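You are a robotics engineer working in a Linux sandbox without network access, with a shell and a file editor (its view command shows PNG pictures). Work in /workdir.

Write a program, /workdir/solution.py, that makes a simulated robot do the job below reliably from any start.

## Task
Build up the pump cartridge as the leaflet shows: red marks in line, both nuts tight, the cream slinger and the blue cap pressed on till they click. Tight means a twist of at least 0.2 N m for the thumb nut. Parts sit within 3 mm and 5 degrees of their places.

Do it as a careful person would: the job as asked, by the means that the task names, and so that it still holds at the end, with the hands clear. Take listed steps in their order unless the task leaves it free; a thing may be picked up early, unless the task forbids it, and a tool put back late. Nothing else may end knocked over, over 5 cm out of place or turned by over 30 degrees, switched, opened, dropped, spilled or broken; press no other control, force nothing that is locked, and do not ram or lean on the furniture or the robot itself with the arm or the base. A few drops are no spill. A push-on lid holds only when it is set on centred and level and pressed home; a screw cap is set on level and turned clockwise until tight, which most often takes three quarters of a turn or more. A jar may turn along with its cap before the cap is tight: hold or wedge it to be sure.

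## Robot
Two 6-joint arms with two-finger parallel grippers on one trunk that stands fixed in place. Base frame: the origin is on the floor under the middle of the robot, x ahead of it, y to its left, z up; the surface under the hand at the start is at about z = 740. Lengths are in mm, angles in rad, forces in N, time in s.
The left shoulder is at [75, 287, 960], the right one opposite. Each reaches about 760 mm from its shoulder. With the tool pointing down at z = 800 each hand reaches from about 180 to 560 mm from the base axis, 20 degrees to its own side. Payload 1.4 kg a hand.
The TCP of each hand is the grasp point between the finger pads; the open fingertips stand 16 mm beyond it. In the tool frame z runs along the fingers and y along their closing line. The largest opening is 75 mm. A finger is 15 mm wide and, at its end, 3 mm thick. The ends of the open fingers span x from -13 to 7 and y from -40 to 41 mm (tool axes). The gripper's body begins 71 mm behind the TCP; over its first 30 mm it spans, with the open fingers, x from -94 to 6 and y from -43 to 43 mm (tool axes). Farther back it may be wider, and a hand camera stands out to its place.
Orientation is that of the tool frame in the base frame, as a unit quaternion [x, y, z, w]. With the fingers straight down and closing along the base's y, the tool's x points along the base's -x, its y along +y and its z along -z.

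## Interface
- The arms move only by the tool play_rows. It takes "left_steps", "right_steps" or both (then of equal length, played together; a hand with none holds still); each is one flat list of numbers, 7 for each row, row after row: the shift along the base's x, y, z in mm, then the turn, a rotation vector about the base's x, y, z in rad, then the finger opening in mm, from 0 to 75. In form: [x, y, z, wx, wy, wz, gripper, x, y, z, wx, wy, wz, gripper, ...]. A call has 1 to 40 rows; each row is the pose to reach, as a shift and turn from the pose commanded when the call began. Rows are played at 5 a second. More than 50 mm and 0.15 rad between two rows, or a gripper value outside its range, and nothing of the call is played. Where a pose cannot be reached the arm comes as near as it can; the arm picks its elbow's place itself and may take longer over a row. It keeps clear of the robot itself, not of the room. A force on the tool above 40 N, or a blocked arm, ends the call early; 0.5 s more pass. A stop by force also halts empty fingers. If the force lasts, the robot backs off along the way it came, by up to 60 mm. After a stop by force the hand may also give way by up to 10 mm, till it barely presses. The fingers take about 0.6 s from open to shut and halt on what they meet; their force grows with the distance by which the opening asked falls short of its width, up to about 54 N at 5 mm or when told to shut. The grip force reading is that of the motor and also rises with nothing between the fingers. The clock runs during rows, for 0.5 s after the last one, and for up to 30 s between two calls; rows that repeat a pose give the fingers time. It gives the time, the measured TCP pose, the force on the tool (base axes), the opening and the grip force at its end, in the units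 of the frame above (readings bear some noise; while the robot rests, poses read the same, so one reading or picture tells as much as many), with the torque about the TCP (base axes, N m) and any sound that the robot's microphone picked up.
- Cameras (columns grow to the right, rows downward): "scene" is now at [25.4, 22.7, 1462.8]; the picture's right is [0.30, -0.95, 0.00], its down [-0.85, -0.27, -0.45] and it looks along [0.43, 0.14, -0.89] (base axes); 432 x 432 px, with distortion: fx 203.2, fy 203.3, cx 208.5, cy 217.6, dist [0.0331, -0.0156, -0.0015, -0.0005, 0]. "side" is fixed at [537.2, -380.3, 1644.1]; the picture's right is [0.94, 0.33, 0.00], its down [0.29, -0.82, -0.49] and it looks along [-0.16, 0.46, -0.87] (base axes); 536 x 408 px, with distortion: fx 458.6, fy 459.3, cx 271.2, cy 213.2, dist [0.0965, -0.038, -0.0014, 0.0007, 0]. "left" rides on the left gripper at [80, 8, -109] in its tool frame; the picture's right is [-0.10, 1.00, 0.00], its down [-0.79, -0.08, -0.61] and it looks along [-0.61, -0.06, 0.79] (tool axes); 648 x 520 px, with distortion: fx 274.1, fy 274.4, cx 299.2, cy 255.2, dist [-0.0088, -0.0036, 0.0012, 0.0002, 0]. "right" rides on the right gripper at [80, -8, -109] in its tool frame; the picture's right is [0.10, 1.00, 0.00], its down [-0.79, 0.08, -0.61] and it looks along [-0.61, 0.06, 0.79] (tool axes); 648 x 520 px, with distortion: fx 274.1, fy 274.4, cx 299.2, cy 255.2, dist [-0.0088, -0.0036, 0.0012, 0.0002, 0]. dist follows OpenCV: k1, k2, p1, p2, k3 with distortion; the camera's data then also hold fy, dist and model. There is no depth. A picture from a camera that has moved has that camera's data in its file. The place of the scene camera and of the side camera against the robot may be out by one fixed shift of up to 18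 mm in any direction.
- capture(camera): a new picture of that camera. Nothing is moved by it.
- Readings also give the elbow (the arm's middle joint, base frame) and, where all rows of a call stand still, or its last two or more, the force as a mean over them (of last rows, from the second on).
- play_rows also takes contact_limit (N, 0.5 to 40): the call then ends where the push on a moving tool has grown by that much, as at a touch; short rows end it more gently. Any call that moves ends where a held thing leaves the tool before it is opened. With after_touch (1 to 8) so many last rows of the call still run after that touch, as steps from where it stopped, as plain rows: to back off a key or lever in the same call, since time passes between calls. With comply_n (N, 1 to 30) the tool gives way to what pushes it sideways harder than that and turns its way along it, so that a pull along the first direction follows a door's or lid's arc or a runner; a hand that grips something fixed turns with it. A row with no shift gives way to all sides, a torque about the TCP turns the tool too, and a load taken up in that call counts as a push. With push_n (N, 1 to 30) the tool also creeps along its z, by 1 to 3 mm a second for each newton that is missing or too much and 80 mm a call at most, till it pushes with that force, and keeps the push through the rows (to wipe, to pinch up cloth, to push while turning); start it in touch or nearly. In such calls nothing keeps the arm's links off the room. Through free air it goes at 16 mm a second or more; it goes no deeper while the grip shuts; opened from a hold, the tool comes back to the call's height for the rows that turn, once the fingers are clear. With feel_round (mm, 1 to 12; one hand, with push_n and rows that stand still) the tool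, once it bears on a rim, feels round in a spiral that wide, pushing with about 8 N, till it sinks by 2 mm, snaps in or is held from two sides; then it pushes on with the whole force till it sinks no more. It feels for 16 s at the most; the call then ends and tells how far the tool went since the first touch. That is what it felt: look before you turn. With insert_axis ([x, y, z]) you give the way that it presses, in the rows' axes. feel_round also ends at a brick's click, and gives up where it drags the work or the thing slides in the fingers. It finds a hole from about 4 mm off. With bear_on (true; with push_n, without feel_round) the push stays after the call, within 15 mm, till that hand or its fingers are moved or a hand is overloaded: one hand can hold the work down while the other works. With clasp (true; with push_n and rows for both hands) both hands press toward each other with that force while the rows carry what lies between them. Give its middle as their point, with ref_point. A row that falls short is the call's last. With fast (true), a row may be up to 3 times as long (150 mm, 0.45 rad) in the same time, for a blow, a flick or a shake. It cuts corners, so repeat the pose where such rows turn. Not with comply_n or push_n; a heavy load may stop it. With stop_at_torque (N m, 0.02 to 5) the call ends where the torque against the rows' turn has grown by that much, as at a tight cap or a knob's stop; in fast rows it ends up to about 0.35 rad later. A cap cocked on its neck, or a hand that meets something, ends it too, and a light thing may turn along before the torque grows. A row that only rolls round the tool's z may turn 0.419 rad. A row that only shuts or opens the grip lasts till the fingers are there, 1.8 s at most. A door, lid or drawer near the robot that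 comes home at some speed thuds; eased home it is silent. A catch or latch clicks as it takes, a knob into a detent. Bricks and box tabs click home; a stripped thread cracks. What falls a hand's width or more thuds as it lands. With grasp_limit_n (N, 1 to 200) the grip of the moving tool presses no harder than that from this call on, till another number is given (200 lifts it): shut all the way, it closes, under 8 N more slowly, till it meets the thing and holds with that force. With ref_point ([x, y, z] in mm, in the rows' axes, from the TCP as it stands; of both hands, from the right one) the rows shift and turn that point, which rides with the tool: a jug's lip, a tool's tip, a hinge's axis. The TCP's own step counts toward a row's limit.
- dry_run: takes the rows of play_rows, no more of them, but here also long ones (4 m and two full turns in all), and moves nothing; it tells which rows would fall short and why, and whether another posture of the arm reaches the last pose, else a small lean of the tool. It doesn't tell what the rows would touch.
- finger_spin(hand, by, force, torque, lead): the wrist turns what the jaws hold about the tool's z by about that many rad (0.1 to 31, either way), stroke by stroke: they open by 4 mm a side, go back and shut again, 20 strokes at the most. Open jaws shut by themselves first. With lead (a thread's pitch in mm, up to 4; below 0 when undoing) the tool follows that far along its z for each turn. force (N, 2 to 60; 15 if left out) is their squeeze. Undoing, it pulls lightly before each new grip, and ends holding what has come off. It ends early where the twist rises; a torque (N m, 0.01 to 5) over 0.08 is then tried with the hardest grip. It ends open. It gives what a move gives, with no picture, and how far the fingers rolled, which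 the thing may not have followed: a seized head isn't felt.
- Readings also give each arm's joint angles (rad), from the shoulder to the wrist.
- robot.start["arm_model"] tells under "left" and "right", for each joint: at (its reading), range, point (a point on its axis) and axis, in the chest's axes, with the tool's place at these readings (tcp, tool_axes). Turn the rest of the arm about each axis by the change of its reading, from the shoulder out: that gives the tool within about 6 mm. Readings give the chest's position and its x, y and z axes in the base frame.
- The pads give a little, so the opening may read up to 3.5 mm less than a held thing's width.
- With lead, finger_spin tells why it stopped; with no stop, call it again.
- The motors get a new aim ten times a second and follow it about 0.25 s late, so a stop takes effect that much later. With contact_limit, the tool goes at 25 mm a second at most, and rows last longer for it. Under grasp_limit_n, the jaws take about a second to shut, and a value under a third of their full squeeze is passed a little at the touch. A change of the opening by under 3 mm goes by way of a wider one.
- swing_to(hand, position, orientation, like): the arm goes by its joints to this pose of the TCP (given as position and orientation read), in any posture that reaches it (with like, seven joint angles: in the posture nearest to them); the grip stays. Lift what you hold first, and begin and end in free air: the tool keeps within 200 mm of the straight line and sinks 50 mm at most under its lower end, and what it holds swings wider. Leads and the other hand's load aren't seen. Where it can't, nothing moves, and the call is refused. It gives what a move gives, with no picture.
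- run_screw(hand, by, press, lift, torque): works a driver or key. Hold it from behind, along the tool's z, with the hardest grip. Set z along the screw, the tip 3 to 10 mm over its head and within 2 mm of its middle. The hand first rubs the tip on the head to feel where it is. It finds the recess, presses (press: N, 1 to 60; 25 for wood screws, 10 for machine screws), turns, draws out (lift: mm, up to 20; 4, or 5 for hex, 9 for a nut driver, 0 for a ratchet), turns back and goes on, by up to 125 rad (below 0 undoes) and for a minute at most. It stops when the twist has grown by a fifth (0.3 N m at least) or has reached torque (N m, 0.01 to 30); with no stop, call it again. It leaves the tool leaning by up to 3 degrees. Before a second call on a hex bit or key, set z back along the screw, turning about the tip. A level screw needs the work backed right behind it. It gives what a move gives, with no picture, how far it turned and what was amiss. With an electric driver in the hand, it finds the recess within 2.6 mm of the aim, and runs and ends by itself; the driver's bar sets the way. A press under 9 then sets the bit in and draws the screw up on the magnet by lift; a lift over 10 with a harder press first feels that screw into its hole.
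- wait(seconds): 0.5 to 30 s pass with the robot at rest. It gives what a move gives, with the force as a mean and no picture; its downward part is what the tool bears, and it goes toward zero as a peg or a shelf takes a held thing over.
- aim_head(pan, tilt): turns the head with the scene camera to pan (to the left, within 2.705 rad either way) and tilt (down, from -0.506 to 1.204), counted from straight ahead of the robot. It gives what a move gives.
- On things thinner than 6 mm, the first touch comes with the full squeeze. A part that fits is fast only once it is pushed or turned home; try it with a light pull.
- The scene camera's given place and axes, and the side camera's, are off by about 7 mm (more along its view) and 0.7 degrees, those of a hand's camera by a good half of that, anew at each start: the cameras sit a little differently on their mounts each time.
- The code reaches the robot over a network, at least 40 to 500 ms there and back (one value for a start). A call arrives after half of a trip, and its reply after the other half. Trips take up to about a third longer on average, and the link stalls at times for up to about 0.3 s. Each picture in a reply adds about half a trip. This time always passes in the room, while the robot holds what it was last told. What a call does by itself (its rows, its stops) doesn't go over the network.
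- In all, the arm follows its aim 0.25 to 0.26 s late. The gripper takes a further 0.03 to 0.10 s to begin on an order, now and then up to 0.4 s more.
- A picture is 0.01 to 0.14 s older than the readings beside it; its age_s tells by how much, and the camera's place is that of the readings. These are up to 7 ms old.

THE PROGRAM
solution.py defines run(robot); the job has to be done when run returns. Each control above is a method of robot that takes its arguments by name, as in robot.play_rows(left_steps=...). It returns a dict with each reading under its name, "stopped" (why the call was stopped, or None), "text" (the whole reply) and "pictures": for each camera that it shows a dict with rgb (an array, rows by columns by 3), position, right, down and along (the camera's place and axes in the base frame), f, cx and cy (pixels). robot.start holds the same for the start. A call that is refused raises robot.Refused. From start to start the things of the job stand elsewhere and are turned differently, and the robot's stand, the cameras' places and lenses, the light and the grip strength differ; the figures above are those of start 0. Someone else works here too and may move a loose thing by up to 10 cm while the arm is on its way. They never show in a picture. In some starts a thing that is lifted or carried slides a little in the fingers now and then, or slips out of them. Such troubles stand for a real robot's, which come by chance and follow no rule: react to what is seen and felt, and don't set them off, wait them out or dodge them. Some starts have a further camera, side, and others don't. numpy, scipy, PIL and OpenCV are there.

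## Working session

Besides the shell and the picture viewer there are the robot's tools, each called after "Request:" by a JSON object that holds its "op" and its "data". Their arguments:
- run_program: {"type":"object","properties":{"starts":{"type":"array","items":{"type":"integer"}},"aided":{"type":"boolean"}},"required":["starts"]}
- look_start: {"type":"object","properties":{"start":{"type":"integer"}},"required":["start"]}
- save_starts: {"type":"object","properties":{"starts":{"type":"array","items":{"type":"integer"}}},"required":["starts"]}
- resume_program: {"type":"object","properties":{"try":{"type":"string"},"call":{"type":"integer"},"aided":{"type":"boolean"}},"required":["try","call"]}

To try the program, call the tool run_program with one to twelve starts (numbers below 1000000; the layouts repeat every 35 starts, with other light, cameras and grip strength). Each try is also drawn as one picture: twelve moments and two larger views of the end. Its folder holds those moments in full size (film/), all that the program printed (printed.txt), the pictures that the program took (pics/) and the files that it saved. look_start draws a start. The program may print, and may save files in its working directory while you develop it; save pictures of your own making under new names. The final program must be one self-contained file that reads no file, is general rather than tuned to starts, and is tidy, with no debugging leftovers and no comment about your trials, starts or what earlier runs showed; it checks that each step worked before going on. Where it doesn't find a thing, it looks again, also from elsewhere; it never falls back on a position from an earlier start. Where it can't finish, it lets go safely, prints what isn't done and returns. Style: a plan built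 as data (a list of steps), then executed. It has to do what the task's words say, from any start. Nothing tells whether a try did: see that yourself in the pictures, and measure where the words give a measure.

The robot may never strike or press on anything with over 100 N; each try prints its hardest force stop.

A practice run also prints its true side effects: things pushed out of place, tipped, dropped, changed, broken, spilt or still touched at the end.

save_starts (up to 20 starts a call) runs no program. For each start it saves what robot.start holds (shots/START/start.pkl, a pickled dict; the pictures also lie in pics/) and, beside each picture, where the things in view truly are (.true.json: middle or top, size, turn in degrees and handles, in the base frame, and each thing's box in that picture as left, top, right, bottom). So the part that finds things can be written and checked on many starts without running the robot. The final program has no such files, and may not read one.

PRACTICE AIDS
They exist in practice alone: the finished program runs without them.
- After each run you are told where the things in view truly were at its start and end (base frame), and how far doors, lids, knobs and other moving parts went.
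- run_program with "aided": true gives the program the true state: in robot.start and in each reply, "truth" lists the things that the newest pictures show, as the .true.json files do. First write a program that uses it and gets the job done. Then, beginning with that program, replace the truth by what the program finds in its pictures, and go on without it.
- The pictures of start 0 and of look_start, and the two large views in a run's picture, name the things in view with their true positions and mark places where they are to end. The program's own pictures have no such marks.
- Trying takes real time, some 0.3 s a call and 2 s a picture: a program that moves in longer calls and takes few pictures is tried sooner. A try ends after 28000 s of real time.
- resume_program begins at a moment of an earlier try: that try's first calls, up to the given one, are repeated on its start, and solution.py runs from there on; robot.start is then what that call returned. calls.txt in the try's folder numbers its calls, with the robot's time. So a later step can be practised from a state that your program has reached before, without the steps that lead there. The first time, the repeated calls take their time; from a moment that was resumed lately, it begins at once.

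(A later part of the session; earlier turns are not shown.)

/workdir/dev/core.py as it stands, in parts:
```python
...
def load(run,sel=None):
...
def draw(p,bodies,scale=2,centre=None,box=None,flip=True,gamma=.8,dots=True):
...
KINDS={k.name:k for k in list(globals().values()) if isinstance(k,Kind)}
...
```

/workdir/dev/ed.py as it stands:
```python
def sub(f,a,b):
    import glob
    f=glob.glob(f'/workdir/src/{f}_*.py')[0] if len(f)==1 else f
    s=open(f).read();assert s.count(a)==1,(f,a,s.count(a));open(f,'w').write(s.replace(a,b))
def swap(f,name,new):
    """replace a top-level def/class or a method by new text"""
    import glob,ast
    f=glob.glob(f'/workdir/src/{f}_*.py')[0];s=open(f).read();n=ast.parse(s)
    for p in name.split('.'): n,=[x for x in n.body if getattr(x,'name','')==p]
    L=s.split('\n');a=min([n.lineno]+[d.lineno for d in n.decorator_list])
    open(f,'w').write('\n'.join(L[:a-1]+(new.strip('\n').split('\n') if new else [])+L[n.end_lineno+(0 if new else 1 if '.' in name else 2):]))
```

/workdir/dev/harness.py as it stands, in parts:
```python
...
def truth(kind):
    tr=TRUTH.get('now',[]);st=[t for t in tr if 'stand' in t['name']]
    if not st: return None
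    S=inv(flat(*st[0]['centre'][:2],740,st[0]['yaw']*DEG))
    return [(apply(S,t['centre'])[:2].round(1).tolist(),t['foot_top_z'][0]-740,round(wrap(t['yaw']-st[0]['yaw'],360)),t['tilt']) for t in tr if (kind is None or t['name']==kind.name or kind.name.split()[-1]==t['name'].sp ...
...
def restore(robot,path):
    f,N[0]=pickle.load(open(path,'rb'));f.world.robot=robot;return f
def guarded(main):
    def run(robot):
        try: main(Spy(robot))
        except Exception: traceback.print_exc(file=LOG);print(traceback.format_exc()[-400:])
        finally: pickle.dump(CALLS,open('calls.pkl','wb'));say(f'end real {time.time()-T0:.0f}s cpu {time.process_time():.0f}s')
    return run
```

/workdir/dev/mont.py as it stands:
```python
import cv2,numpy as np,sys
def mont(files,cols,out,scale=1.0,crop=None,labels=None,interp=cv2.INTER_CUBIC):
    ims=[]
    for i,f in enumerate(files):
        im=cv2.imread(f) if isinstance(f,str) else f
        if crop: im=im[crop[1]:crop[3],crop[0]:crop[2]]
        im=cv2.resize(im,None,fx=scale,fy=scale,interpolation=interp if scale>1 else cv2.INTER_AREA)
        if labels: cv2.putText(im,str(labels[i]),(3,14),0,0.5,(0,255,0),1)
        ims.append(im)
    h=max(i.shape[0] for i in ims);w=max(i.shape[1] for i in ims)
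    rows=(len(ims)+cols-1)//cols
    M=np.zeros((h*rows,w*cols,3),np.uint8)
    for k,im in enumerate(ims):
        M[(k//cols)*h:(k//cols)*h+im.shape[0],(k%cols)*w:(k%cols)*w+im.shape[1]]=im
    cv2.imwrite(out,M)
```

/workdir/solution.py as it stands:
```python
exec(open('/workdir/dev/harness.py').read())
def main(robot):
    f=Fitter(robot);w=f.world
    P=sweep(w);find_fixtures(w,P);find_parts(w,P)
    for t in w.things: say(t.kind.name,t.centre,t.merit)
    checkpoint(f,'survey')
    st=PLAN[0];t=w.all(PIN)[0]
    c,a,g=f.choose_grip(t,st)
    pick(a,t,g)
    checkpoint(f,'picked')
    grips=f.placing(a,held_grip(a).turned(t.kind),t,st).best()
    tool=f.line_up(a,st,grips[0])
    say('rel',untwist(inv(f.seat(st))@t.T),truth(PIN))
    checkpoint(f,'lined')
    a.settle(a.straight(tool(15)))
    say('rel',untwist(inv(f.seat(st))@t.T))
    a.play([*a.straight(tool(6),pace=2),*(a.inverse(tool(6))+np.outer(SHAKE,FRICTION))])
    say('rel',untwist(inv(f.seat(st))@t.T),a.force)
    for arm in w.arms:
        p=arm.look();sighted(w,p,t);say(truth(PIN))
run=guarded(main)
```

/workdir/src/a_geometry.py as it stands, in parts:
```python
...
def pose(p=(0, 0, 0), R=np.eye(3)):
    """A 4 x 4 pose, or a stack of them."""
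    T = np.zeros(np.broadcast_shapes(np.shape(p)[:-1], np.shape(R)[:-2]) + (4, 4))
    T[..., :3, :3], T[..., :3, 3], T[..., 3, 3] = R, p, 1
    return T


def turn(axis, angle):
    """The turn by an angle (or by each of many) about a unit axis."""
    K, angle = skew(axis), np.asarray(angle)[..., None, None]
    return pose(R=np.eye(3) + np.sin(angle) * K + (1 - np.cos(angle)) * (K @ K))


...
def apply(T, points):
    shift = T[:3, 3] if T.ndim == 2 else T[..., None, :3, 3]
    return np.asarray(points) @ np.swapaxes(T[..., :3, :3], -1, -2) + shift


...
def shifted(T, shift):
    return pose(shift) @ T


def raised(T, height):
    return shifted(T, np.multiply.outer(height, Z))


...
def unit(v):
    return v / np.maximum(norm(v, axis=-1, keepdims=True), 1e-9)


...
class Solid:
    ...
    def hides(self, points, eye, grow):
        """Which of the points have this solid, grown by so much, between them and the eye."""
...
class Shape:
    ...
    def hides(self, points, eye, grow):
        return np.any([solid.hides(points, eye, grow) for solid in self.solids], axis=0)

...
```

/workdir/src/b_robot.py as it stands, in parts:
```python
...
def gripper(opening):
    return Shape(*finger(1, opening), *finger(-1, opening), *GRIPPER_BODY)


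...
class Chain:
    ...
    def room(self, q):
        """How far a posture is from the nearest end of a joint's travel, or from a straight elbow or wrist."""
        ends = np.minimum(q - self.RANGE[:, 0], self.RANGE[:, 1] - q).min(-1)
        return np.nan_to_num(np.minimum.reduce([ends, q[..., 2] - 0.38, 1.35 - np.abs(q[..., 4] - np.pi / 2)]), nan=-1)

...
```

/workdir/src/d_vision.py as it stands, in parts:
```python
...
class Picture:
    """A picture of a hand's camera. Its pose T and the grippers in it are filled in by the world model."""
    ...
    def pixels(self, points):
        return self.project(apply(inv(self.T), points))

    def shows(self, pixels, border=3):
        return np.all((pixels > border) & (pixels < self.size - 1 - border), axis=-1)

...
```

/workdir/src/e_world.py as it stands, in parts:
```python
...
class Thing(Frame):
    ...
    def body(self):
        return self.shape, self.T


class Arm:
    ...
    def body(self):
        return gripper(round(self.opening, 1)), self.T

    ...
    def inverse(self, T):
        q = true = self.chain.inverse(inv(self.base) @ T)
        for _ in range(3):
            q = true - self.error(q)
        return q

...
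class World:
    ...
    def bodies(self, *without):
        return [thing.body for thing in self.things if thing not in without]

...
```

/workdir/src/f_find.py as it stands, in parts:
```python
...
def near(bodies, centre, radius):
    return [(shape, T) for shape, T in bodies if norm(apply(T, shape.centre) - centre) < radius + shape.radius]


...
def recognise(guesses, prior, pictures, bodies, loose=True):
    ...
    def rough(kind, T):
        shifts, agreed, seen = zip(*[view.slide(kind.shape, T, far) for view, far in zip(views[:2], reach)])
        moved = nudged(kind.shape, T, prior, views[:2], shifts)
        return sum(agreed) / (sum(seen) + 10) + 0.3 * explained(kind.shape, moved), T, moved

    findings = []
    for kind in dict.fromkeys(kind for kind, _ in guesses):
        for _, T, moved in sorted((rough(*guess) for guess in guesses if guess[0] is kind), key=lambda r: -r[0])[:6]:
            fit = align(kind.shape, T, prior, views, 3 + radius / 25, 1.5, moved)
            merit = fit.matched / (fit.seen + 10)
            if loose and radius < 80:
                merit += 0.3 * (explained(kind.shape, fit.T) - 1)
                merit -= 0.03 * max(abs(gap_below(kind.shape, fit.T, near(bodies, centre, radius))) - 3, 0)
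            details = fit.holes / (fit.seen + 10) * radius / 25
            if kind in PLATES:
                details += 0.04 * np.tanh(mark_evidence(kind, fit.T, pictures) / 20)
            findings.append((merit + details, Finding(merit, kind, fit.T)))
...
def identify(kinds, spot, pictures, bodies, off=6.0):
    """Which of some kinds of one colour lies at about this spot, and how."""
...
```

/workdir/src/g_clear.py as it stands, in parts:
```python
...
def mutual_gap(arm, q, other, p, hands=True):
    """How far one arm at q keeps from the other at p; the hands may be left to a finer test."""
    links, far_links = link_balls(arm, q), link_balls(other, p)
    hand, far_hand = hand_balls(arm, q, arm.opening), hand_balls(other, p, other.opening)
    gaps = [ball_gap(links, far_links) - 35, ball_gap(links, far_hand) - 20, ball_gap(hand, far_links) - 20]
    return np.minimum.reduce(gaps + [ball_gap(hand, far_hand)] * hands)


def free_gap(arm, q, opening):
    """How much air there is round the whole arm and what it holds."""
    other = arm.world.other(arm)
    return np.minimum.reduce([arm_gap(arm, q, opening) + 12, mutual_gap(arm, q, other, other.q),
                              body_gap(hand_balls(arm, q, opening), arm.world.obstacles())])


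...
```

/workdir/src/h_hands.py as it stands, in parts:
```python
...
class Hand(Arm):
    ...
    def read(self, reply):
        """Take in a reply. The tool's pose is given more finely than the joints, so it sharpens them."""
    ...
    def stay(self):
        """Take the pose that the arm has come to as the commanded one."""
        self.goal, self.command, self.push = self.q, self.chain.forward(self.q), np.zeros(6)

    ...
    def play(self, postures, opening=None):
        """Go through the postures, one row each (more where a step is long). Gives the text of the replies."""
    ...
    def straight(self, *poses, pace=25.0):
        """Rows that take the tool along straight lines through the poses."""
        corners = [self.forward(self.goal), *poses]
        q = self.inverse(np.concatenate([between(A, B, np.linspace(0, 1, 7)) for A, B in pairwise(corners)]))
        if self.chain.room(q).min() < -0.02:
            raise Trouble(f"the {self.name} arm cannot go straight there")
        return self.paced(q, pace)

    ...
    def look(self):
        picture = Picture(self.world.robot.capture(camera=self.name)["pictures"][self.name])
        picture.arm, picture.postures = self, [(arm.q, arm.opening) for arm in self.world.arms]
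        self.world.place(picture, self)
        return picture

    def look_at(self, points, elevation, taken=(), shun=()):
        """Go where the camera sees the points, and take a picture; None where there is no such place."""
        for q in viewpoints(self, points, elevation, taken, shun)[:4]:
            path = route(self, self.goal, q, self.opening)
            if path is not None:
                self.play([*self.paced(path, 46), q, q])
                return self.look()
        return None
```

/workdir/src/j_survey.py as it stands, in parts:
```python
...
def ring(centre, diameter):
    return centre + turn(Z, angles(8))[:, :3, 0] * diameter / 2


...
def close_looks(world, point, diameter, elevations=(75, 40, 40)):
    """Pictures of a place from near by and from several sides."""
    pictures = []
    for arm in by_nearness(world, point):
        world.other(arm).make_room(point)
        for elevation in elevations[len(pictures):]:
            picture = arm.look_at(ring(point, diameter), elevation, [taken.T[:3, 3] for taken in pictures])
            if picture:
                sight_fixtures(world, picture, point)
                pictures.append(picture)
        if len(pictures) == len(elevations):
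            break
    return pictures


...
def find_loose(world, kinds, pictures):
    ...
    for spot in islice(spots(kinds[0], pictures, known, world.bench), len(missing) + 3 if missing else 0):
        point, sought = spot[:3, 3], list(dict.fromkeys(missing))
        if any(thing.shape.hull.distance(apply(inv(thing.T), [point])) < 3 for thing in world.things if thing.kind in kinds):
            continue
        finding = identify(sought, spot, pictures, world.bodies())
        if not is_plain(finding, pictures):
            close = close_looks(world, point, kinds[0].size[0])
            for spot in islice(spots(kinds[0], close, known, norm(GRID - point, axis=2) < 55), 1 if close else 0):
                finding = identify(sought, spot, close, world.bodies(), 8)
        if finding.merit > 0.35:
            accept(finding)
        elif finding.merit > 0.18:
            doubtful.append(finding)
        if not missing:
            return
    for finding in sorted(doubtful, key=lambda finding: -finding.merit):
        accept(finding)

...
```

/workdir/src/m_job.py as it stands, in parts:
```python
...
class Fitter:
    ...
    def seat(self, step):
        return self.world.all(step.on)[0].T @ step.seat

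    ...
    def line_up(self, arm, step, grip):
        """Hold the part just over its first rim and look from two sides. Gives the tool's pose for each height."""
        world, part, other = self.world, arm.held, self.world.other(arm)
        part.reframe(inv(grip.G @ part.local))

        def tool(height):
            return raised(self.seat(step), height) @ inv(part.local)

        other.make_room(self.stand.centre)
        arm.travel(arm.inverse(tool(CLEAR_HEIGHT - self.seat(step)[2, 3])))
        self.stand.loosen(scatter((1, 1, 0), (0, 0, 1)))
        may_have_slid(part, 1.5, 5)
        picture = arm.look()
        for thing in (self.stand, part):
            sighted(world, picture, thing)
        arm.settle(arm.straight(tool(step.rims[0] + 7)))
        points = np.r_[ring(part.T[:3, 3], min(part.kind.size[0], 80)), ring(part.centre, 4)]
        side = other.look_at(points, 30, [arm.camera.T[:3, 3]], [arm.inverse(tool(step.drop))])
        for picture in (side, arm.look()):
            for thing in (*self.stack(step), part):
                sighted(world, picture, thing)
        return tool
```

```bash
cd /workdir; grep -v '   see' runs/015_start0/log.txt | cut -c1-150 | head -90; grep '   see' runs/015_start0/log.txt | head -24
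```

```text
  33 sweep  [0.5s]
  33 identify [392.5  67.5 753. ] stand 0.75 tilt 4 [0.1s]
  33 identify [687.5  92.5 753. ] leaflet 0.66 tilt 1 [0.2s]
  33 identify [ 402.5 -195.   753. ] parts tray 0.47 tilt 0 [0.3s]
  33 identify [402.5 380.  753. ] plate tray 0.50 tilt 0 [0.2s]
  33 identify [400. 315. 762.] end cover 0.75 tilt 0 [0.9s]
  39 close_looks  [0.4s]
  39 identify [400.  312.5 762. ] end cover 0.55 tilt 0 [2.5s]
  39 identify [432.5 537.5 762. ] middle plate 0.62 tilt 12 [2.9s]
  45 close_looks  [0.4s]
  45 identify [430.  537.5 749. ] middle plate 0.44 tilt 12 [2.9s]
  45 identify [265.  302.5 775. ] thick stator ring 0.70 tilt 1 [2.1s]
  51 close_looks  [0.4s]
  51 identify [265. 300. 775.] thick stator ring 0.49 tilt 0 [1.8s]
  51 identify [277.5 515.  762. ] thin stator ring 0.62 tilt 14 [0.9s]
  57 close_looks  [0.4s]
  57 identify [290.  517.5 775. ] thin stator ring 0.06 tilt 14 [0.9s]
  57 identify [950. -65. 775.] thin stator ring -0.05 tilt 0 [0.6s]
  63 close_looks  [0.2s]
  63 identify [942.5 -70.  749. ] thin stator ring -0.08 tilt 1 [0.6s]
  63 identify [ 367.5 -552.5  775. ] thin stator ring -0.08 tilt 0 [0.4s]
  69 close_looks  [0.4s]
  69 identify [ 347.5 -582.5  775. ] thin stator ring -0.07 tilt 0 [0.5s]
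  69 identify [957.5 302.5 762. ] thin stator ring 0.05 tilt 13 [0.6s]
  75 close_looks  [0.2s]
  75 identify [957.5 265.  749. ] thin stator ring -0.07 tilt 1 [0.6s]
  75 identify [572.5 512.5 775. ] tall rotor 0.53 tilt 0 [5.6s]
  75 identify [310.  522.5 775. ] short rotor 0.03 tilt 1 [3.0s]
  81 close_looks  [0.4s]
  81 identify [312.5 522.5 775. ] short rotor -0.05 tilt 1 [3.6s]
  81 identify [495.  412.5 762. ] short rotor 0.66 tilt 1 [0.3s]
  81 identify [ 225. -145.  749.] thumb nut 0.35 tilt 1 [0.9s]
  87 close_looks  [0.5s]
  87 identify [ 227.5 -147.5  762. ] thumb nut 0.42 tilt 0 [0.8s]
  87 identify [530. -80. 775.] thumb nut 0.50 tilt 0 [1.6s]
  87 identify [262.5  90.  749. ] bearing bush 0.47 tilt 1 [0.5s]
  87 identify [ 227.5 -242.5  749. ] slinger 0.67 tilt 0 [0.0s]
  87 identify [202.5  30.  762. ] blue cap 0.67 tilt 1 [0.0s]
  87 identify [400. 175. 749.] red valve 0.59 tilt 0 [0.1s]
  87 identify [ 227.5 -187.5  749. ] short vane 0.48 tilt 0 [0.7s]
  87 identify [ 230. -145.  775.] short vane 0.12 tilt 0 [1.4s]
  93 close_looks  [0.5s]
  93 identify [ 230. -185.  749.] short vane 0.29 tilt 0 [1.4s]
  93 identify [ 622.5 -180.   749. ] short vane 0.44 tilt 0 [0.7s]
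  99 close_looks  [0.4s]
  99 identify [ 625.  -182.5  749. ] short vane 0.55 tilt 0 [0.7s]
  99 stand [398.61  72.68 793.95] 0.75
  99 leaflet [706.72 100.94 871.07] 0.66
  99 parts tray [ 404.7  -190.1   747.23] 0.47
  99 plate tray [403.72 382.96 747.5 ] 0.5
  99 long vane [ 303.81 -101.61  759.07] 0.43
  99 long vane [ 300.69 -157.29  758.96] 0.38
  99 dowel pin [ 367.74 -104.15  758.69] 0.44
  99 dowel pin [ 366.   -159.13  758.75] 0.48
  99 washer [ 364.12 -213.85  763.6 ] 0.51
  99 washer [ 362.1  -269.19  763.82] 0.31
  99 end cover [400.15 315.2  761.24] 0.55
  99 middle plate [432.16 538.18 754.11] 0.44
  99 thick stator ring [264.14 302.63 766.34] 0.49
  99 tall rotor [581.22 515.03 766.05] 0.53
  99 short rotor [499.92 407.02 777.17] 0.66
  99 thumb nut [ 225.78 -143.35  748.91] 0.42
  99 thumb nut [534.03 -80.69 763.52] 0.5
  99 bearing bush [262.93  91.33 748.45] 0.47
  99 slinger [ 227.33 -243.29  745.96] 0.67
  99 blue cap [202.71  31.12 752.24] 0.67
  99 red valve [396.23 174.58 749.77] 0.59
  99 short vane [ 229.08 -187.71  747.51] 0.48
  99 short vane [ 624.7  -181.83  747.53] 0.55
Traceback (most recent call last):
  File "<string>", line 64, in run
  File "solution.py", line 6, in main
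    checkpoint(f,'survey')
    ~~~~~~~~~~^^^^^^^^^^^^
  File "<string>", line 59, in checkpoint
_pickle.PicklingError: Can't pickle <class '<run_path>.Fitter'>: import of module '<run_path>' failed
  99 end real 223s cpu 67s
  35    see l plate tray q=0.76 n=706 d=170 [ 1.  -1.4 -1.4  0.  -0.  -0.1]
  37    see l plate tray q=0.66 n=899 d=200 [ 2.4 -0.7 -0.8  0.  -0.4  0.1]
  39    see l plate tray q=0.60 n=803 d=115 [ 0.2  1.9  0.9  0.5 -0.2  0.2]
  41    see l plate tray q=0.42 n=941 d=248 [-0.  0.  0. -0. -0. -0.]
  43    see l plate tray q=0.09 n=525 d=100 [-0. -0.  0. -0.  0. -0.]
  45    see l plate tray q=0.50 n=489 d=193 [ 1.   0.  -0.2  0.1 -0.1  0.2]
  47    see l plate tray q=0.76 n=356 d=211 [ 1.4  0.5  0.1  0.  -0.2  0.2]
  49    see l plate tray q=0.55 n=1377 d=258 [ 0.3 -0.2  0.7  0.2  0.  -0.3]
  51    see l plate tray q=0.27 n=781 d=205 [ 0. -0.  0.  0.  0. -0.]
  53    see l plate tray q=0.51 n=1048 d=258 [-3.8 -2.1 -2.  -0.3  0.7 -0.2]
  55    see l plate tray q=0.35 n=981 d=296 [-0.  0.  0. -0. -0.  0.]
  57    see l plate tray q=0.33 n=528 d=140 [ 0.  0.  0.  0. -0. -0.]
  77    see l plate tray q=0.68 n=708 d=245 [-0.9 -0.4 -1.6  0.1  0.3 -0.1]
  79    see l plate tray q=0.47 n=568 d=193 [ 1.8 -0.  -0.5 -0.  -0.   0.3]
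  81    see l plate tray q=0.37 n=346 d=139 [ 0. -0.  0.  0.  0. -0.]
  83    see r parts tray q=0.64 n=949 d=238 [ 3.3  4.   3.1  0.5 -0.5  0. ]
  85    see r parts tray q=0.81 n=635 d=141 [ 0.8  1.7  0.7 -0.1 -0.2  0.2]
  87    see r parts tray q=0.64 n=534 d=180 [ 0.5 -0.6  0.2 -0.  -0.1 -0.2]
  89    see r parts tray q=0.59 n=985 d=227 [-1.8  0.8 -0.6  0.   0.3  0.2]
  91    see r parts tray q=0.58 n=1528 d=292 [ 0.8  1.   0.3  0.1 -0.2  0. ]
  93    see r parts tray q=0.82 n=490 d=117 [ 1.4  0.7  0.4  0.  -0.3  0.2]
  95    see r parts tray q=0.00 n=0 d=222 [ 0. -0.  0.  0.  0.  0.]
  97    see r parts tray q=0.78 n=451 d=226 [-1.9 -0.6 -0.5 -0.1  0.4 -0. ]
  99    see r parts tray q=0.00 n=0 d=133 [-0. -0.  0. -0.  0.  0.]
```

```bash
cd /workdir; python - <<'E'
s=open('dev/harness.py').read().split('\n');s[1]='';open('dev/harness.py','w').write('\n'.join(s))
open('dev/show.py','w').write('''"""show.py run n1 n2 ... [-b box] [-s scale] [-f] : dumps with overlays"""
from core import *
import argparse
a=argparse.ArgumentParser();a.add_argument('run');a.add_argument('n',type=int,nargs='+');a.add_argument('-b',type=int,default=0);a.add_argument('-s',type=float,default=1);a.add_argument('-c',type=int,default=3);a.add_argument('-r',action='store_true');a.add_argument('-p',type=float,nargs=3);a=a.parse_args()
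ims=[]
for n in a.n:
    T,fo,mi,di,rgb,th,gr,name,c=pickle.load(open(glob.glob(f'/workdir/runs/{a.run}')[0]+f'/d/{n:04d}.pkl','rb'))
    p=Picture(dict(rgb=rgb,f=fo[0],fy=fo[1],cx=mi[0],cy=mi[1],dist=di));p.T=T;p.grippers=[(gripper(round(o,1)),G) for o,G in gr]
    B=[] if a.r else [(KINDS[k].shape,T) for k,T in th if k!='leaflet' and apply(inv(p.T),T[:3,3])[2]>10 and (p.shows(p.pixels(T[:3,3]),-200))]
    im=draw(p,B,a.s,(a.p or c) if a.b else None,a.b);cv2.putText(im,f'{n} {name}',(4,14),0,.5,(0,255,255),1);ims.append(im)
while len(ims)%a.c and len(ims)>a.c: ims.append(ims[0]*0)
cv2.imwrite('/workdir/v/a.png',np.vstack([np.hstack(ims[i:i+a.c]) for i in range(0,len(ims),a.c)]))
''')
E
cd dev; python show.py '015*' 41 43 45 53 55 57 -s 0.8
```

```text
(no output)
```

View /workdir/v/a.png

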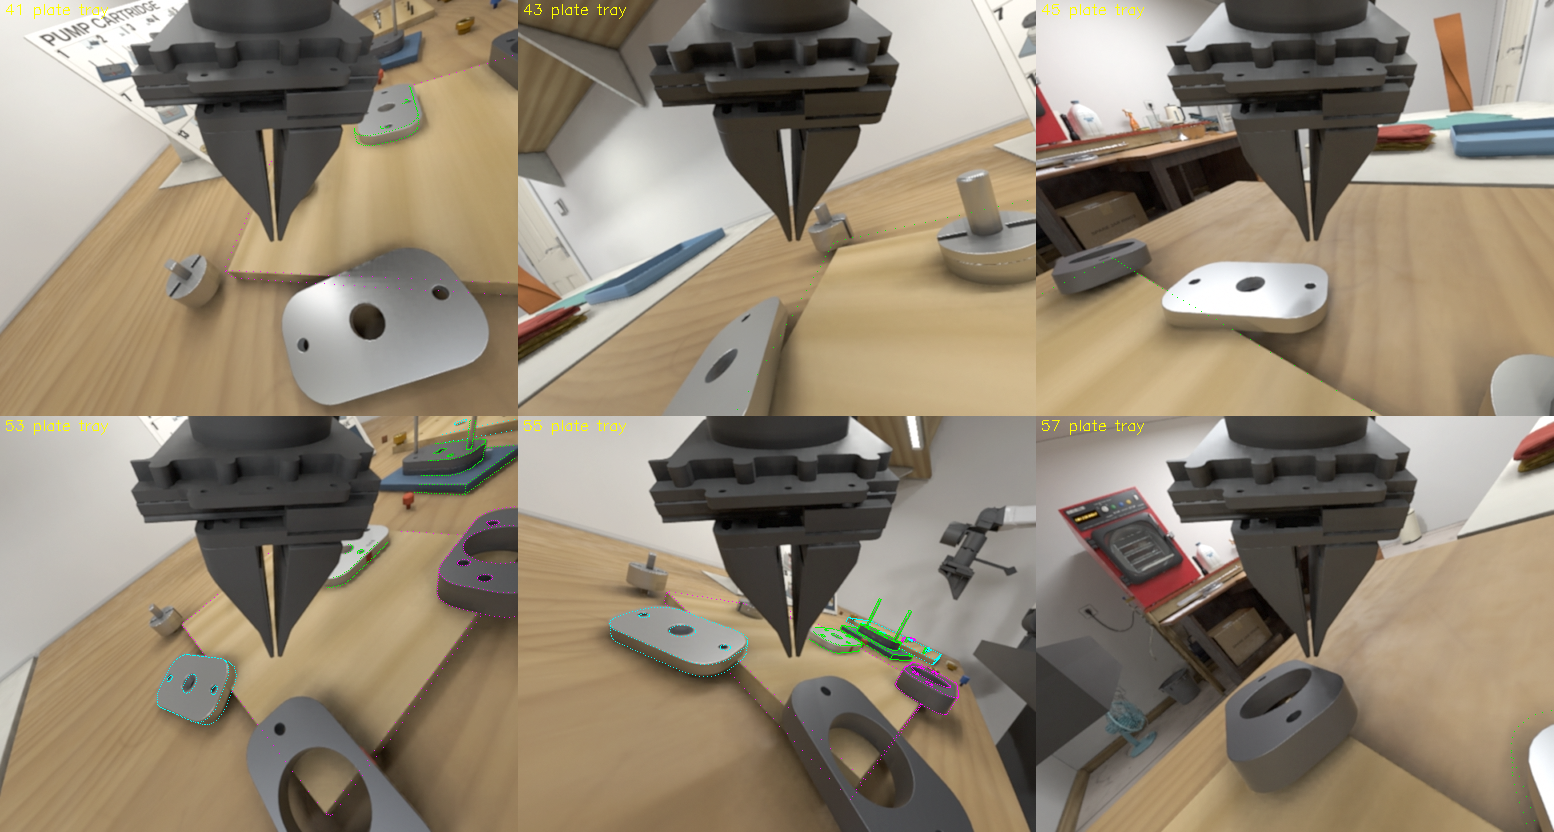

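```bash
cd /workdir/dev; python - <<'E'
from ed import *
swap('g','viewpoints','''
def viewpoints(arm, points, elevation, taken=(), shun=(), floor=TABLE):
    """Postures from which the arm's camera has a near and open view of some points, the best first.

    The view should rise at about `elevation` degrees and differ from the eyes taken so far. The hand stays above
    `floor`, and the arm keeps clear of the other one in each of the postures to shun.
    """
    world, count, target, mount = arm.world, 4000, np.mean(points, 0), arm.chain.mount
    other = world.other(arm)
    yaw, pitch, roll = RANDOM.uniform((-150, -55, -45), (150, 100, 45), (count, 3)).T * DEG
    distance = 120 + 260 * RANDOM.uniform(0, 1, count) ** 2 + 1.5 * norm(points - target, axis=1).max()
    rays = unit(RANDOM.uniform((-0.75, -0.8, 1), (0.75, 0.1, 1), (count, 3))) @ mount[:3, :3].T
    turns = turn(Z, yaw) @ turn(Y, -pitch) @ turn(X, roll) @ DOWN
    tools = pose(target) @ turns @ pose(-mount[:3, 3] - distance[:, None] * rays)
    q, back = arm.inverse(tools), -(turns[:, :3, :3] @ rays[..., None])[..., 0]
    cost = distance / 70 + 2 * np.abs(np.arcsin(back[:, 2]) - elevation * DEG) + 0.3 * norm(q - arm.q, axis=1)
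    for eye in taken:
        cost += 3 * np.maximum(back @ unit(eye - target) - 0.3, 0)
    seen = apply(inv(tools @ mount), points)
    framed = np.all(np.abs(seen[..., :2]) < (1, 0.86) * seen[..., 2:], axis=(1, 2))
    some = np.flatnonzero((arm.chain.room(q) > 0.08) & framed & (tools[:, 2, 3] > floor + TIP))
    some = some[np.argsort(cost[some])][:500]
    covered = gripper(round(arm.opening)).hides(apply(inv(tools[some]), points).reshape(-1, 3), mount[:3, 3], 4)
    some = some[~covered.reshape(len(some), len(points)).any(1)]
    some = some[free_gap(arm, q[some], arm.opening) > 18]
    for posture in shun:
        some = some[mutual_gap(arm, q[some], other, posture) > 18]
    some = some[:30]
    screens = [other.body] + [body for body in near(world.bodies(other.held), target, 80) if body[0].radius > 50]
    for k in some:
        eye = target + distance[k] * back[k]
        hidden = [shape.hides(apply(inv(T), points), apply(inv(T), eye), -1) for shape, T in screens]
        cost[k] += 4 * np.any(hidden, axis=0).mean()
    return q[some[np.argsort(cost[some])]]
''')
sub('h','def look_at(self, points, elevation, taken=(), shun=()):','def look_at(self, points, elevation, **wishes):')
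sub('h','viewpoints(self, points, elevation, taken, shun)','viewpoints(self, points, elevation, **wishes)')
sub('j','''            picture = arm.look_at(ring(point, diameter), elevation, [taken.T[:3, 3] for taken in pictures])''','''            picture = arm.look_at(ring(point, diameter + 15), elevation, floor=TABLE + 75,
                                  taken=[taken.T[:3, 3] for taken in pictures])''')
sub('m','30, [arm.camera.T[:3, 3]], [arm.inverse(tool(step.drop))])','30, taken=[arm.camera.T[:3, 3]], shun=[arm.inverse(tool(step.drop))])')
sub('f','3 + radius / 25, 1.5, moved)','3 + radius / 25, max(1.3 * np.mean(reach) / off, 1.5), moved)')
sub('j','''                finding = identify(sought, spot, close, world.bodies(), 8)
''','''                closer = identify(sought, spot, close, world.bodies(), 8)
                finding = closer if closer.merit > min(finding.merit, 0.6) - 0.2 else finding
''')
E
cd ..; python - <<'E'
s=open('solution.py').read().split('\n',1)[1]
open('dev/x1.py','w').write(s)
open('solution.py','w').write('''import sys;sys.path.insert(0,'/workdir/dev')
import core
for f in ('harness','x1'): exec(compile(open(f'/workdir/dev/{f}.py').read(),f'/workdir/dev/{f}.py','exec'),core.__dict__)
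run=core.run
''')
E
```

```text
(no output)
```

Request:
{"op": "run_program", "data": {"starts": [0], "aided": true}}

```text
start 0: the program ran to its end; ended at 211 s after 86 calls; force stops 0; side effects: vp dowel0 is still touched; picture: runs/016_start0/film.png
truly, at the start (base frame, mm): cartridge stand middle [396.0, 71.0, 794.0], turned -15.0 degrees; thick stator ring middle [267.0, 303.0, 766.0], turned -92.0 degrees; middle plate middle [440.0, 534.0, 754.0], turned 21.0 degrees; thin stator ring middle [281.0, 512.0, 760.0], turned -12.0 degrees; end cover middle [402.0, 312.0, 761.0], turned -94.0 degrees; tall rotor middle [585.0, 510.0, 766.0], turned 71.0 degrees; short rotor middle [502.0, 404.0, 777.0], turned 86.0 degrees; long vane middle [298.0, -101.0, 760.0], turned -93.0 degrees; short vane middle [619.0, -187.0, 748.0], turned 14.0 degrees; dowel pin middle [363.0, -105.0, 759.0], turned -93.0 degrees; clamp washer middle [357.0, -215.0, 764.0], turned -93.0 degrees; long vane middle [295.0, -156.0, 760.0], turned -93.0 degrees; short vane middle [224.0, -186.0, 748.0], turned 10.0 degrees; dowel pin middle [360.0, -160.0, 759.0], turned -93.0 degrees; clamp washer middle [354.0, -269.0, 764.0], turned -93.0 degrees; bearing bush middle [262.0, 91.0, 748.0], turned 19.0 degrees
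truly, at the end (base frame, mm): cartridge stand middle [396.0, 71.0, 794.0], turned -15.0 degrees; thick stator ring middle [267.0, 303.0, 766.0], turned -92.0 degrees; middle plate middle [440.0, 534.0, 754.0], turned 21.0 degrees; thin stator ring middle [281.0, 512.0, 760.0], turned -12.0 degrees; end cover middle [402.0, 312.0, 761.0], turned -94.0 degrees; tall rotor middle [585.0, 510.0, 766.0], turned 71.0 degrees; short rotor middle [502.0, 404.0, 777.0], turned 86.0 degrees; long vane middle [298.0, -101.0, 760.0], turned -93.0 degrees; short vane middle [619.0, -187.0, 748.0], turned 14.0 degrees; dowel pin middle [427.0, 80.0, 780.0], turned 135.0 degrees; clamp washer middle [357.0, -215.0, 764.0], turned -93.0 degrees; long vane middle [295.0, -156.0, 760.0], turned -93.0 degrees; short vane middle [224.0, -186.0, 748.0], turned 10.0 degrees; clamp washer middle [354.0, -270.0, 764.0], turned -93.0 degrees; bearing bush middle [262.0, 91.0, 748.0], turned 19.0 degrees; exhaust valve middle [396.0, 171.0, 750.0], turned -142.0 degrees
```

```bash
cd /workdir; grep 'identify' runs/016_start0/log.txt | cut -c1-150 | tail -n +5; sed -n '/checkpoint survey/,$p' runs/016_start0/log.txt; ls runs/016_start0/d | tail -8
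```

```text
  33 identify [400. 315. 762.] end cover 0.73 tilt 0 [0.9s]
  39 identify [405. 320. 749.] end cover 0.55 tilt 0 [2.1s]
  39 identify [430.  537.5 762. ] middle plate 0.57 tilt 12 [2.5s]
  45 identify [430.  537.5 762. ] middle plate 0.40 tilt 12 [2.2s]
  45 identify [262.5 302.5 775. ] thick stator ring 0.68 tilt 1 [1.8s]
  51 identify [265. 305. 775.] thick stator ring 0.53 tilt 1 [1.8s]
  51 identify [275. 515. 762.] thin stator ring 0.65 tilt 14 [0.9s]
  57 identify [275. 515. 762.] thin stator ring 0.61 tilt 13 [0.8s]
  57 identify [570.  512.5 775. ] tall rotor 0.51 tilt 0 [6.2s]
  57 identify [495.  412.5 762. ] short rotor 0.67 tilt 1 [0.2s]
  57 identify [ 225. -145.  749.] thumb nut 0.38 tilt 1 [0.9s]
  63 identify [ 222.5 -132.5  749. ] thumb nut 0.54 tilt 1 [0.7s]
  63 identify [530. -80. 775.] thumb nut 0.52 tilt 1 [1.3s]
  63 identify [262.5  90.  749. ] bearing bush 0.48 tilt 1 [0.5s]
  63 identify [ 227.5 -242.5  749. ] slinger 0.66 tilt 0 [0.0s]
  63 identify [202.5  32.5 749. ] blue cap 0.66 tilt 1 [0.0s]
  63 identify [397.5 175.  749. ] red valve 0.61 tilt 0 [0.0s]
  63 identify [ 227.5 -185.   749. ] short vane 0.48 tilt 0 [0.6s]
  63 identify [ 622.5 -180.   749. ] short vane 0.43 tilt 0 [0.5s]
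  69 identify [ 625.  -182.5  749. ] short vane 0.55 tilt 1 [0.6s]
  69 ==== checkpoint survey real 144s cpu 47s
  69 Fitter.choose_grip dowel pin at [ 367. -104.  759.] cost 0.00 left w=6.0 lean=0 [1.2s]
  70    settle l [-0.31  0.71 -1.53] bias [ 0.1 -1.3 -2.   0.3  0.1  0.3] F [-0.7  0.7 -1.3]
  71    see l parts tray q=0.89 n=1079 d=215 [ 1.2 -0.3  2.2 -0.2 -0.2 -0.3]
  71    see l dowel pin q=0.51 n=53 d=183 [ 1.1 -0.6 -0.1 -1.  -1.4 -0.1]
  72    settle l [0.32 0.26 1.43] bias [ 0.7  1.9 -2.8 -0.1  0.4  0.2] F [-0.5  1.8 -0.4]
  73    see l parts tray q=0.89 n=1094 d=200 [ 0.5  0.7  0.2  0.  -0.  -0.1]
  73    see l dowel pin q=0.51 n=60 d=164 [ 0.4  0.1 -0.6  0.5 -1.4 -0.3]
  74    settle l [-0.08 -0.94 -0.2 ] bias [ 0.  -0.7  2.  -1.   0.3 -0.3] F [ 0.3 -0.7  0.4]
  75 close_on 4.5 of 6.0 [0.0s]
  76 ==== checkpoint picked real 159s cpu 48s
  78    see l stand q=0.67 n=1623 d=226 [ 2.  -0.4  1.5 -0.4 -0.2  0.2]
  78    see l dowel pin q=0.76 n=21 d=147 [ 0.1  2.4  0.2  4.8 -0.1  0. ]
  79    settle l [-0.32  0.63 -0.53] bias [-0.2 -0.5  0.1 -0.7 -2.9 -0.9] F [ 0.8  0.5 -0.1]
  82    see r stand q=0.55 n=1163 d=194 [-3.6 -1.5  2.   0.   0.2  0.2]
  82    see r dowel pin q=0.75 n=54 d=200 [ 0.1 -0.1  0.4 -0.   0.1  0. ]
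  82    see l stand q=0.58 n=2146 d=137 [ 0.  -1.4  1.4 -0.1  0.   0. ]
  82    see l dowel pin q=0.28 n=22 d=145 [-0.   0.   0.  -0.1 -0.  -0. ]
  82 rel [ 0.66  1.43 19.53 -0.    0.    0.  ] [([28.1, 18.9], 41.0, 150, 2)]
  82 ==== checkpoint lined real 173s cpu 48s
  83    settle l [0.86 0.37 1.04] bias [ 1.6  1.6 -0.1  0.3 -1.8 -0.6] F [ 1.  -0.1  0.5]
  83 rel [ 0.93  0.42 16.25 -0.   -0.    0.  ]
  84 rel [-0.52 -0.45  4.98  0.    0.    0.  ] [-0.6 -0.1 -1. ]
  85    see l dowel pin q=0.00 n=0 d=145 [-0.  0.  0. -0.  0. -0.]
  85 [([27.6, 16.7], 26.0, 150, 2)]
  86    see r dowel pin q=0.68 n=17 d=205 [-0.3 -0.1  0.  -0.   0.1 -0. ]
  86 [([27.6, 16.7], 26.0, 150, 2)]
  86 end real 182s cpu 48s
0069.pkl
0071.pkl
0073.pkl
0078.pkl
0081.pkl
0082.pkl
0085.pkl
0086.pkl
```

```bash
cd /workdir/dev; python show.py '016*' 71 73 78 81 82 86 -b 130 -s 4
```

```text
(no output)
```

View /workdir/v/a.png

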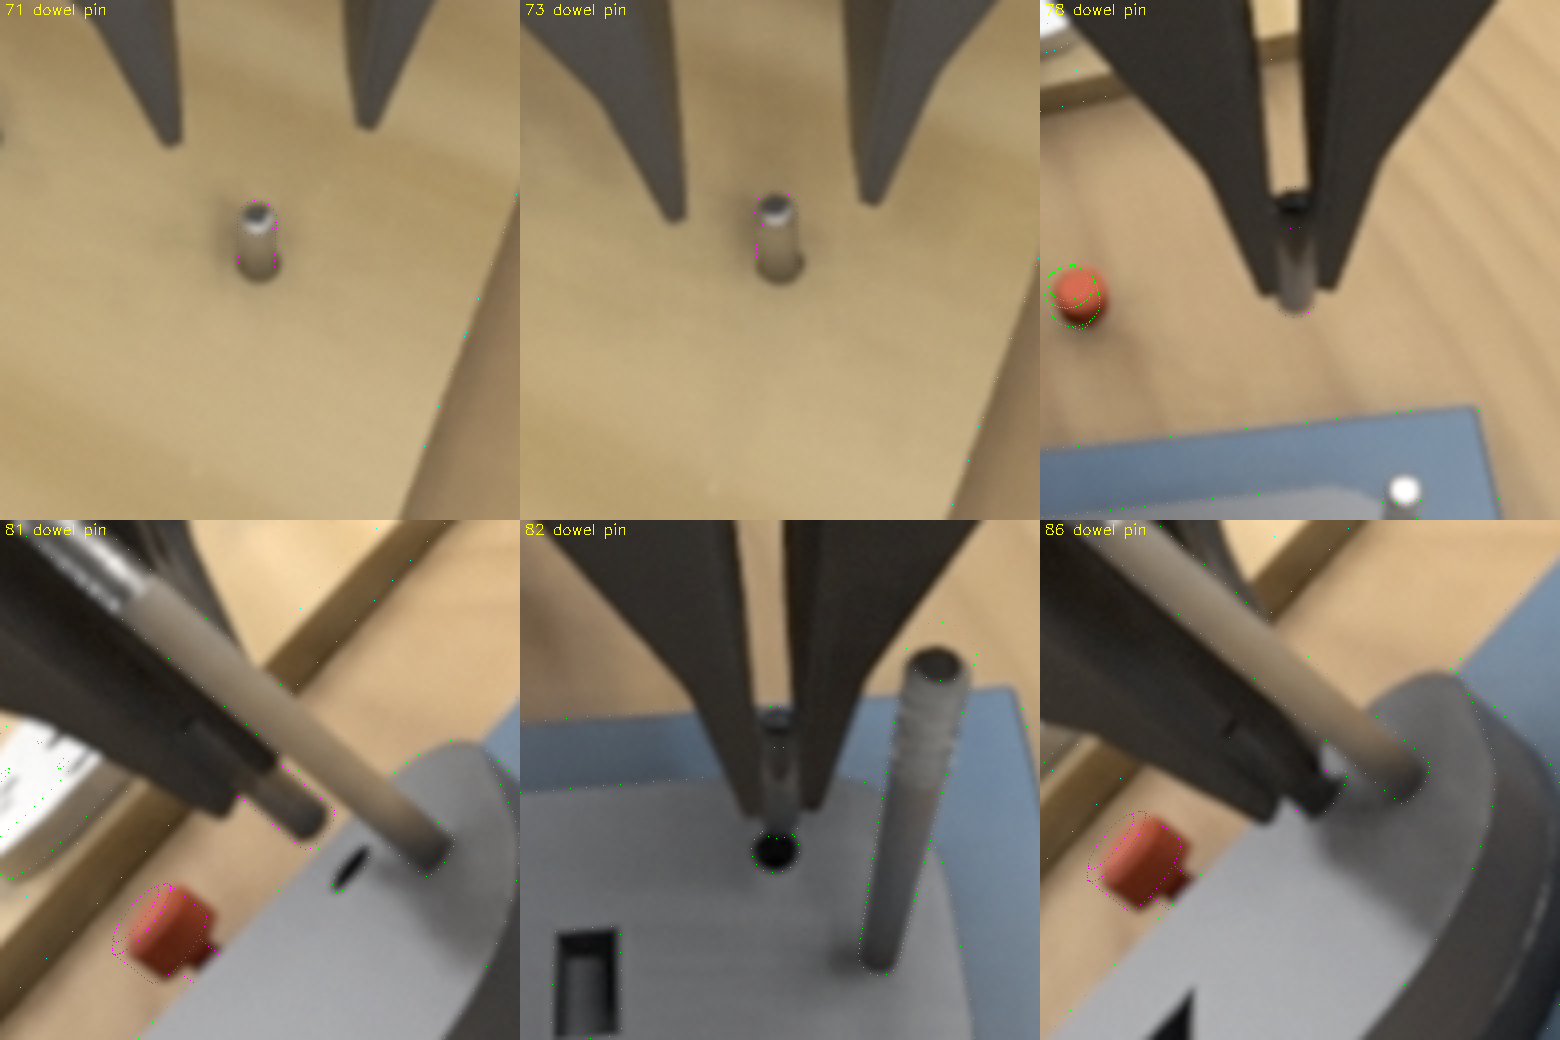

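```bash
cd /workdir; cat > dev/x1.py <<'E'
def main(robot):
    f=restore(robot,'/workdir/runs/016_start0/ck_0082.pkl');w=f.world
    st=PLAN[0];a=w.left;t=a.held
    tool=lambda h,o=(0,0):shifted(raised(f.seat(st),h),(*o,0))@inv(t.local)
    rel=lambda:(t.T[:3,3]-f.seat(st)[:3,3]).round(1)
    def shake(rows,amp=1):
        a.play([*rows,*(rows[-1]+amp*np.outer(SHAKE,FRICTION))])
    a.bias[:]=0
    for mode in 'AB':
      for r in (1,2,3):
        for k in range(4):
            o=r*np.array([np.cos(k*np.pi/2),np.sin(k*np.pi/2)])
            shake(a.straight(tool(17),tool(15,o),pace=5));r0=rel()
            if mode=='A': shake(a.straight(tool(6,o),pace=2))
            else:
                s=np.arange(32);sp=np.c_[np.cos(s*1.1),np.sin(s*1.1)]*np.minimum(2+s*.3,(32-s)*1.2)[:,None]
                a.play([*a.straight(tool(6,o),pace=3),*[a.inverse(tool(6,o+d)) for d in sp],a.inverse(tool(6,o))])
            say(mode,o,r0,'->',rel(),a.force)
    r=robot.play_rows(left_steps=[0,0,0,0,0,0,0]*2)
    for r_ in (2,3):
        for k in range(4):
            o=r_*np.array([np.cos(k*np.pi/2),np.sin(k*np.pi/2)])
            shake(a.straight(tool(18),tool(14,o),pace=5));r0=rel();C=a.command
            r=robot.play_rows(left_steps=[0,0,0,0,0,0,0]*3,push_n=3,feel_round=4)
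            a.read(r);say('C',o,r0,'->',rel(),a.force,r['time_s'],a.opening)
            r=robot.play_rows(left_steps=[0,0,10,0,0,0,0]*2+[0,0,20,0,0,0,0]*3);a.read(r);say('   up20',rel());a.stay()
            if k==3: a.look();say(truth(PIN))
run=guarded(main)
E
```

```text
(no output)
```

Request:
{"op": "resume_program", "data": {"try": "016_start0", "call": 82, "aided": true}}

```text
start 0: the program ran to its end; ended at 685 s after 75 calls; force stops 0; side effects: vp dowel0 is still touched; picture: runs/017_start0/film.png
truly, at the start (base frame, mm): cartridge stand middle [396.0, 71.0, 794.0], turned -15.0 degrees; thick stator ring middle [267.0, 303.0, 766.0], turned -92.0 degrees; middle plate middle [440.0, 534.0, 754.0], turned 21.0 degrees; thin stator ring middle [281.0, 512.0, 760.0], turned -12.0 degrees; end cover middle [402.0, 312.0, 761.0], turned -94.0 degrees; tall rotor middle [585.0, 510.0, 766.0], turned 71.0 degrees; short rotor middle [502.0, 404.0, 777.0], turned 86.0 degrees; long vane middle [298.0, -101.0, 760.0], turned -93.0 degrees; short vane middle [619.0, -187.0, 748.0], turned 14.0 degrees; dowel pin middle [363.0, -105.0, 759.0], turned -93.0 degrees; clamp washer middle [357.0, -215.0, 764.0], turned -93.0 degrees; long vane middle [295.0, -156.0, 760.0], turned -93.0 degrees; short vane middle [224.0, -186.0, 748.0], turned 10.0 degrees; dowel pin middle [360.0, -160.0, 759.0], turned -93.0 degrees; clamp washer middle [354.0, -269.0, 764.0], turned -93.0 degrees; bearing bush middle [262.0, 91.0, 748.0], turned 19.0 degrees
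truly, at the end (base frame, mm): cartridge stand middle [396.0, 71.0, 794.0], turned -15.0 degrees; thick stator ring middle [267.0, 303.0, 766.0], turned -92.0 degrees; middle plate middle [440.0, 534.0, 754.0], turned 21.0 degrees; thin stator ring middle [281.0, 512.0, 760.0], turned -12.0 degrees; end cover middle [402.0, 312.0, 761.0], turned -94.0 degrees; tall rotor middle [585.0, 510.0, 766.0], turned 71.0 degrees; short rotor middle [502.0, 404.0, 777.0], turned 86.0 degrees; long vane middle [298.0, -101.0, 760.0], turned -93.0 degrees; short vane middle [619.0, -187.0, 748.0], turned 14.0 degrees; dowel pin middle [422.0, 84.0, 788.0], turned 146.0 degrees; clamp washer middle [357.0, -215.0, 764.0], turned -93.0 degrees; long vane middle [295.0, -156.0, 760.0], turned -93.0 degrees; short vane middle [224.0, -186.0, 748.0], turned 10.0 degrees; clamp washer middle [354.0, -270.0, 764.0], turned -93.0 degrees; bearing bush middle [262.0, 91.0, 748.0], turned 19.0 degrees; exhaust valve middle [396.0, 171.0, 750.0], turned -142.0 degrees
```

```bash
cd /workdir; cut -c1-330 runs/017*/log.txt
```

```text
  84 A [1. 0.] [ 1.2  0.4 15.4] -> [ 3.3 -1.1 12. ] [ 1.2 -0.2  2.5]
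  86 A [0. 1.] [ 0.2  1.7 15.8] -> [ 2.6 -0.3 12.3] [0.1 0.4 1.5]
  88 A [-1.  0.] [-1.4 -0.1 14.5] -> [ 0.1 -0.1  7.1] [-0.8  1.1  0.2]
  90 A [-0. -1.] [-0.7 -0.9 15.2] -> [-0.3 -0.5  6.2] [-1.2  0.5 -0.2]
  92 A [2. 0.] [ 2.2  0.6 15.8] -> [ 3.3 -1.2 12.9] [-0.7  1.   1.4]
  94 A [0. 2.] [-0.2  2.5 15.1] -> [ 2.   1.6 13. ] [0.  0.8 2.9]
  96 A [-2.  0.] [-2.3  1.1 15.9] -> [-0.3 -0.7  7.4] [1.2 0.5 0.1]
  98 A [-0. -2.] [-0.4 -1.9 14.8] -> [ 1.5 -3.1 13.1] [ 0.4 -1.   1.9]
 100 A [3. 0.] [ 3.   0.7 16.1] -> [ 5.  -1.3 13.1] [0.3 0.  2.3]
 102 A [0. 3.] [-0.6  3.5 14.8] -> [ 2.3  2.  13.1] [-0.1 -0.1  2.5]
 104 A [-3.  0.] [-2.8  0.9 15.2] -> [-0.1 -0.4  6.5] [ 0.3 -0.2  0.3]
 106 A [-0. -3.] [-0.  -3.1 15.3] -> [ 2.4 -5.2 13.1] [-0.2  0.3  3.2]
 108 B [1. 0.] [ 1.   0.5 15.5] -> [ 5.5 -3.2 13.1] [-0.1  0.7  1.9]
 110 B [0. 1.] [ 0.2  2.2 16.2] -> [ 3.4 -2.8 13.1] [-2.7  1.4  2.9]
 112 B [-1.  0.] [-1.   0.4 15.2] -> [ 0.2 -0.1  4.9] [-0.8 -0.1 -0.5]
 114 B [-0. -1.] [ 0.6 -0.5 15.7] -> [ 4.3 -4.5 13. ] [-0.1 -0.8  2.2]
 116 B [2. 0.] [ 2.6  0.9 16.1] -> [ 6.3 -3.1 13.5] [1.2 0.2 1.4]
 118 B [0. 2.] [-0.5  2.8 14.9] -> [ 3.6 -0.6 12.9] [-3.9  1.6  2.2]
 120 B [-2.  0.] [-1.6  0.6 15. ] -> [-0.2 -0.3  5. ] [-0.7  0.4 -0.1]
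 122 B [-0. -2.] [-0.1 -0.8 15.3] -> [-0.5 -1.4  4.5] [-2.6  2.   1.3]
 124 B [3. 0.] [ 3.2  0.6 15. ] -> [ 8.5 -2.7 12.8] [-3.3  0.9  3.2]
 126 B [0. 3.] [ 0.5  3.8 15.7] -> [ 5.1  0.3 13.1] [0.3 1.3 1.9]
 128 B [-3.  0.] [-2.1  0.8 14.7] -> [-0.6 -1.   4.5] [-0.7  1.  -0.8]
 130 B [-0. -3.] [-0.3 -2.3 15.4] -> [ 4.5 -6.3 13.3] [-1.5 -0.5  2.1]
 133 !! play_rows None ['the left tool went since the first touch: [0.1, -0.1, -0.1]']
 133 C [2. 0.] [ 2.9  0.9 14.2] -> [ 4.1 -1.4 12.9] [0.1 1.8 4.4] 509.4 4.1
 134    up20 [-11.8   2.5  15.3]
 136 !! play_rows None ['the left tool went since the first touch: [0.2, -0.1, 0.0]']
 136 C [0. 2.] [-0.3  3.9 16. ] -> [ 2.6  1.1 13.1] [-0.7  1.3  3. ] 533.8 4.1
 137    up20 [-7.2  8.8 14.7]
 139 !! play_rows None ['the left tool went since the first touch: [0.4, -0.1, 0.0]']
 139 C [-2.  0.] [ 1.7  0.1 18.7] -> [ 3.4 -1.3 12.9] [ 1.1 -0.2  6.6] 558.7 4.1
 140    up20 [-5.   3.2 15.3]
 142 !! play_rows None ['the left tool went since the first touch: [0.2, -0.2, 0.0]']
 142 C [-0. -2.] [ 3.1 -2.7 18.3] -> [ 4.8 -4.6 12.7] [ 0.  -0.9  5.6] 583.1 4.1
 143    up20 [-5.9  2.9 14. ]
 144 [([20.8, 19.0], 34.0, 158, 2)]
 146 !! play_rows None ['the left tool went since the first touch: [0.3, -0.1, -0.1]']
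 146 C [3. 0.] [ 4.   0.4 18.3] -> [ 6.8 -2.1 12.2] [-2.4  1.8  7.4] 608.0 4.2
 147    up20 [-2.9  4.3 13.8]
 149 !! play_rows None ['the left tool went since the first touch: [0.2, -0.1, 0.0]']
 149 C [0. 3.] [ 2.3  4.  17.6] -> [ 4.5  1.8 12.5] [-2.6  0.7  4.3] 632.2 4.2
 150    up20 [-5.4  8.5 14.2]
 152 !! play_rows None ['the left tool went since the first touch: [0.2, -0.2, 0.0]']
 152 C [-3.  0.] [ 0.2  0.8 17.9] -> [ 0.4 -1.9  0.7] [-2.9  1.6  5. ] 657.9 4.2
 153    up20 [ 0.5 -0.8  5.7]
 155 !! play_rows None ['the left tool went since the first touch: [0.2, -0.2, 0.0]']
 155 C [-0. -3.] [ 2.6 -1.3 17.7] -> [ 4.1 -3.4 12.8] [ 3.5 -0.8  4.4] 682.6 4.2
 156    up20 [-5.3  2.2 14.3]
 157 [([21.7, 19.3], 35.0, 161, 1)]
 157 end real 448s cpu 2s
```

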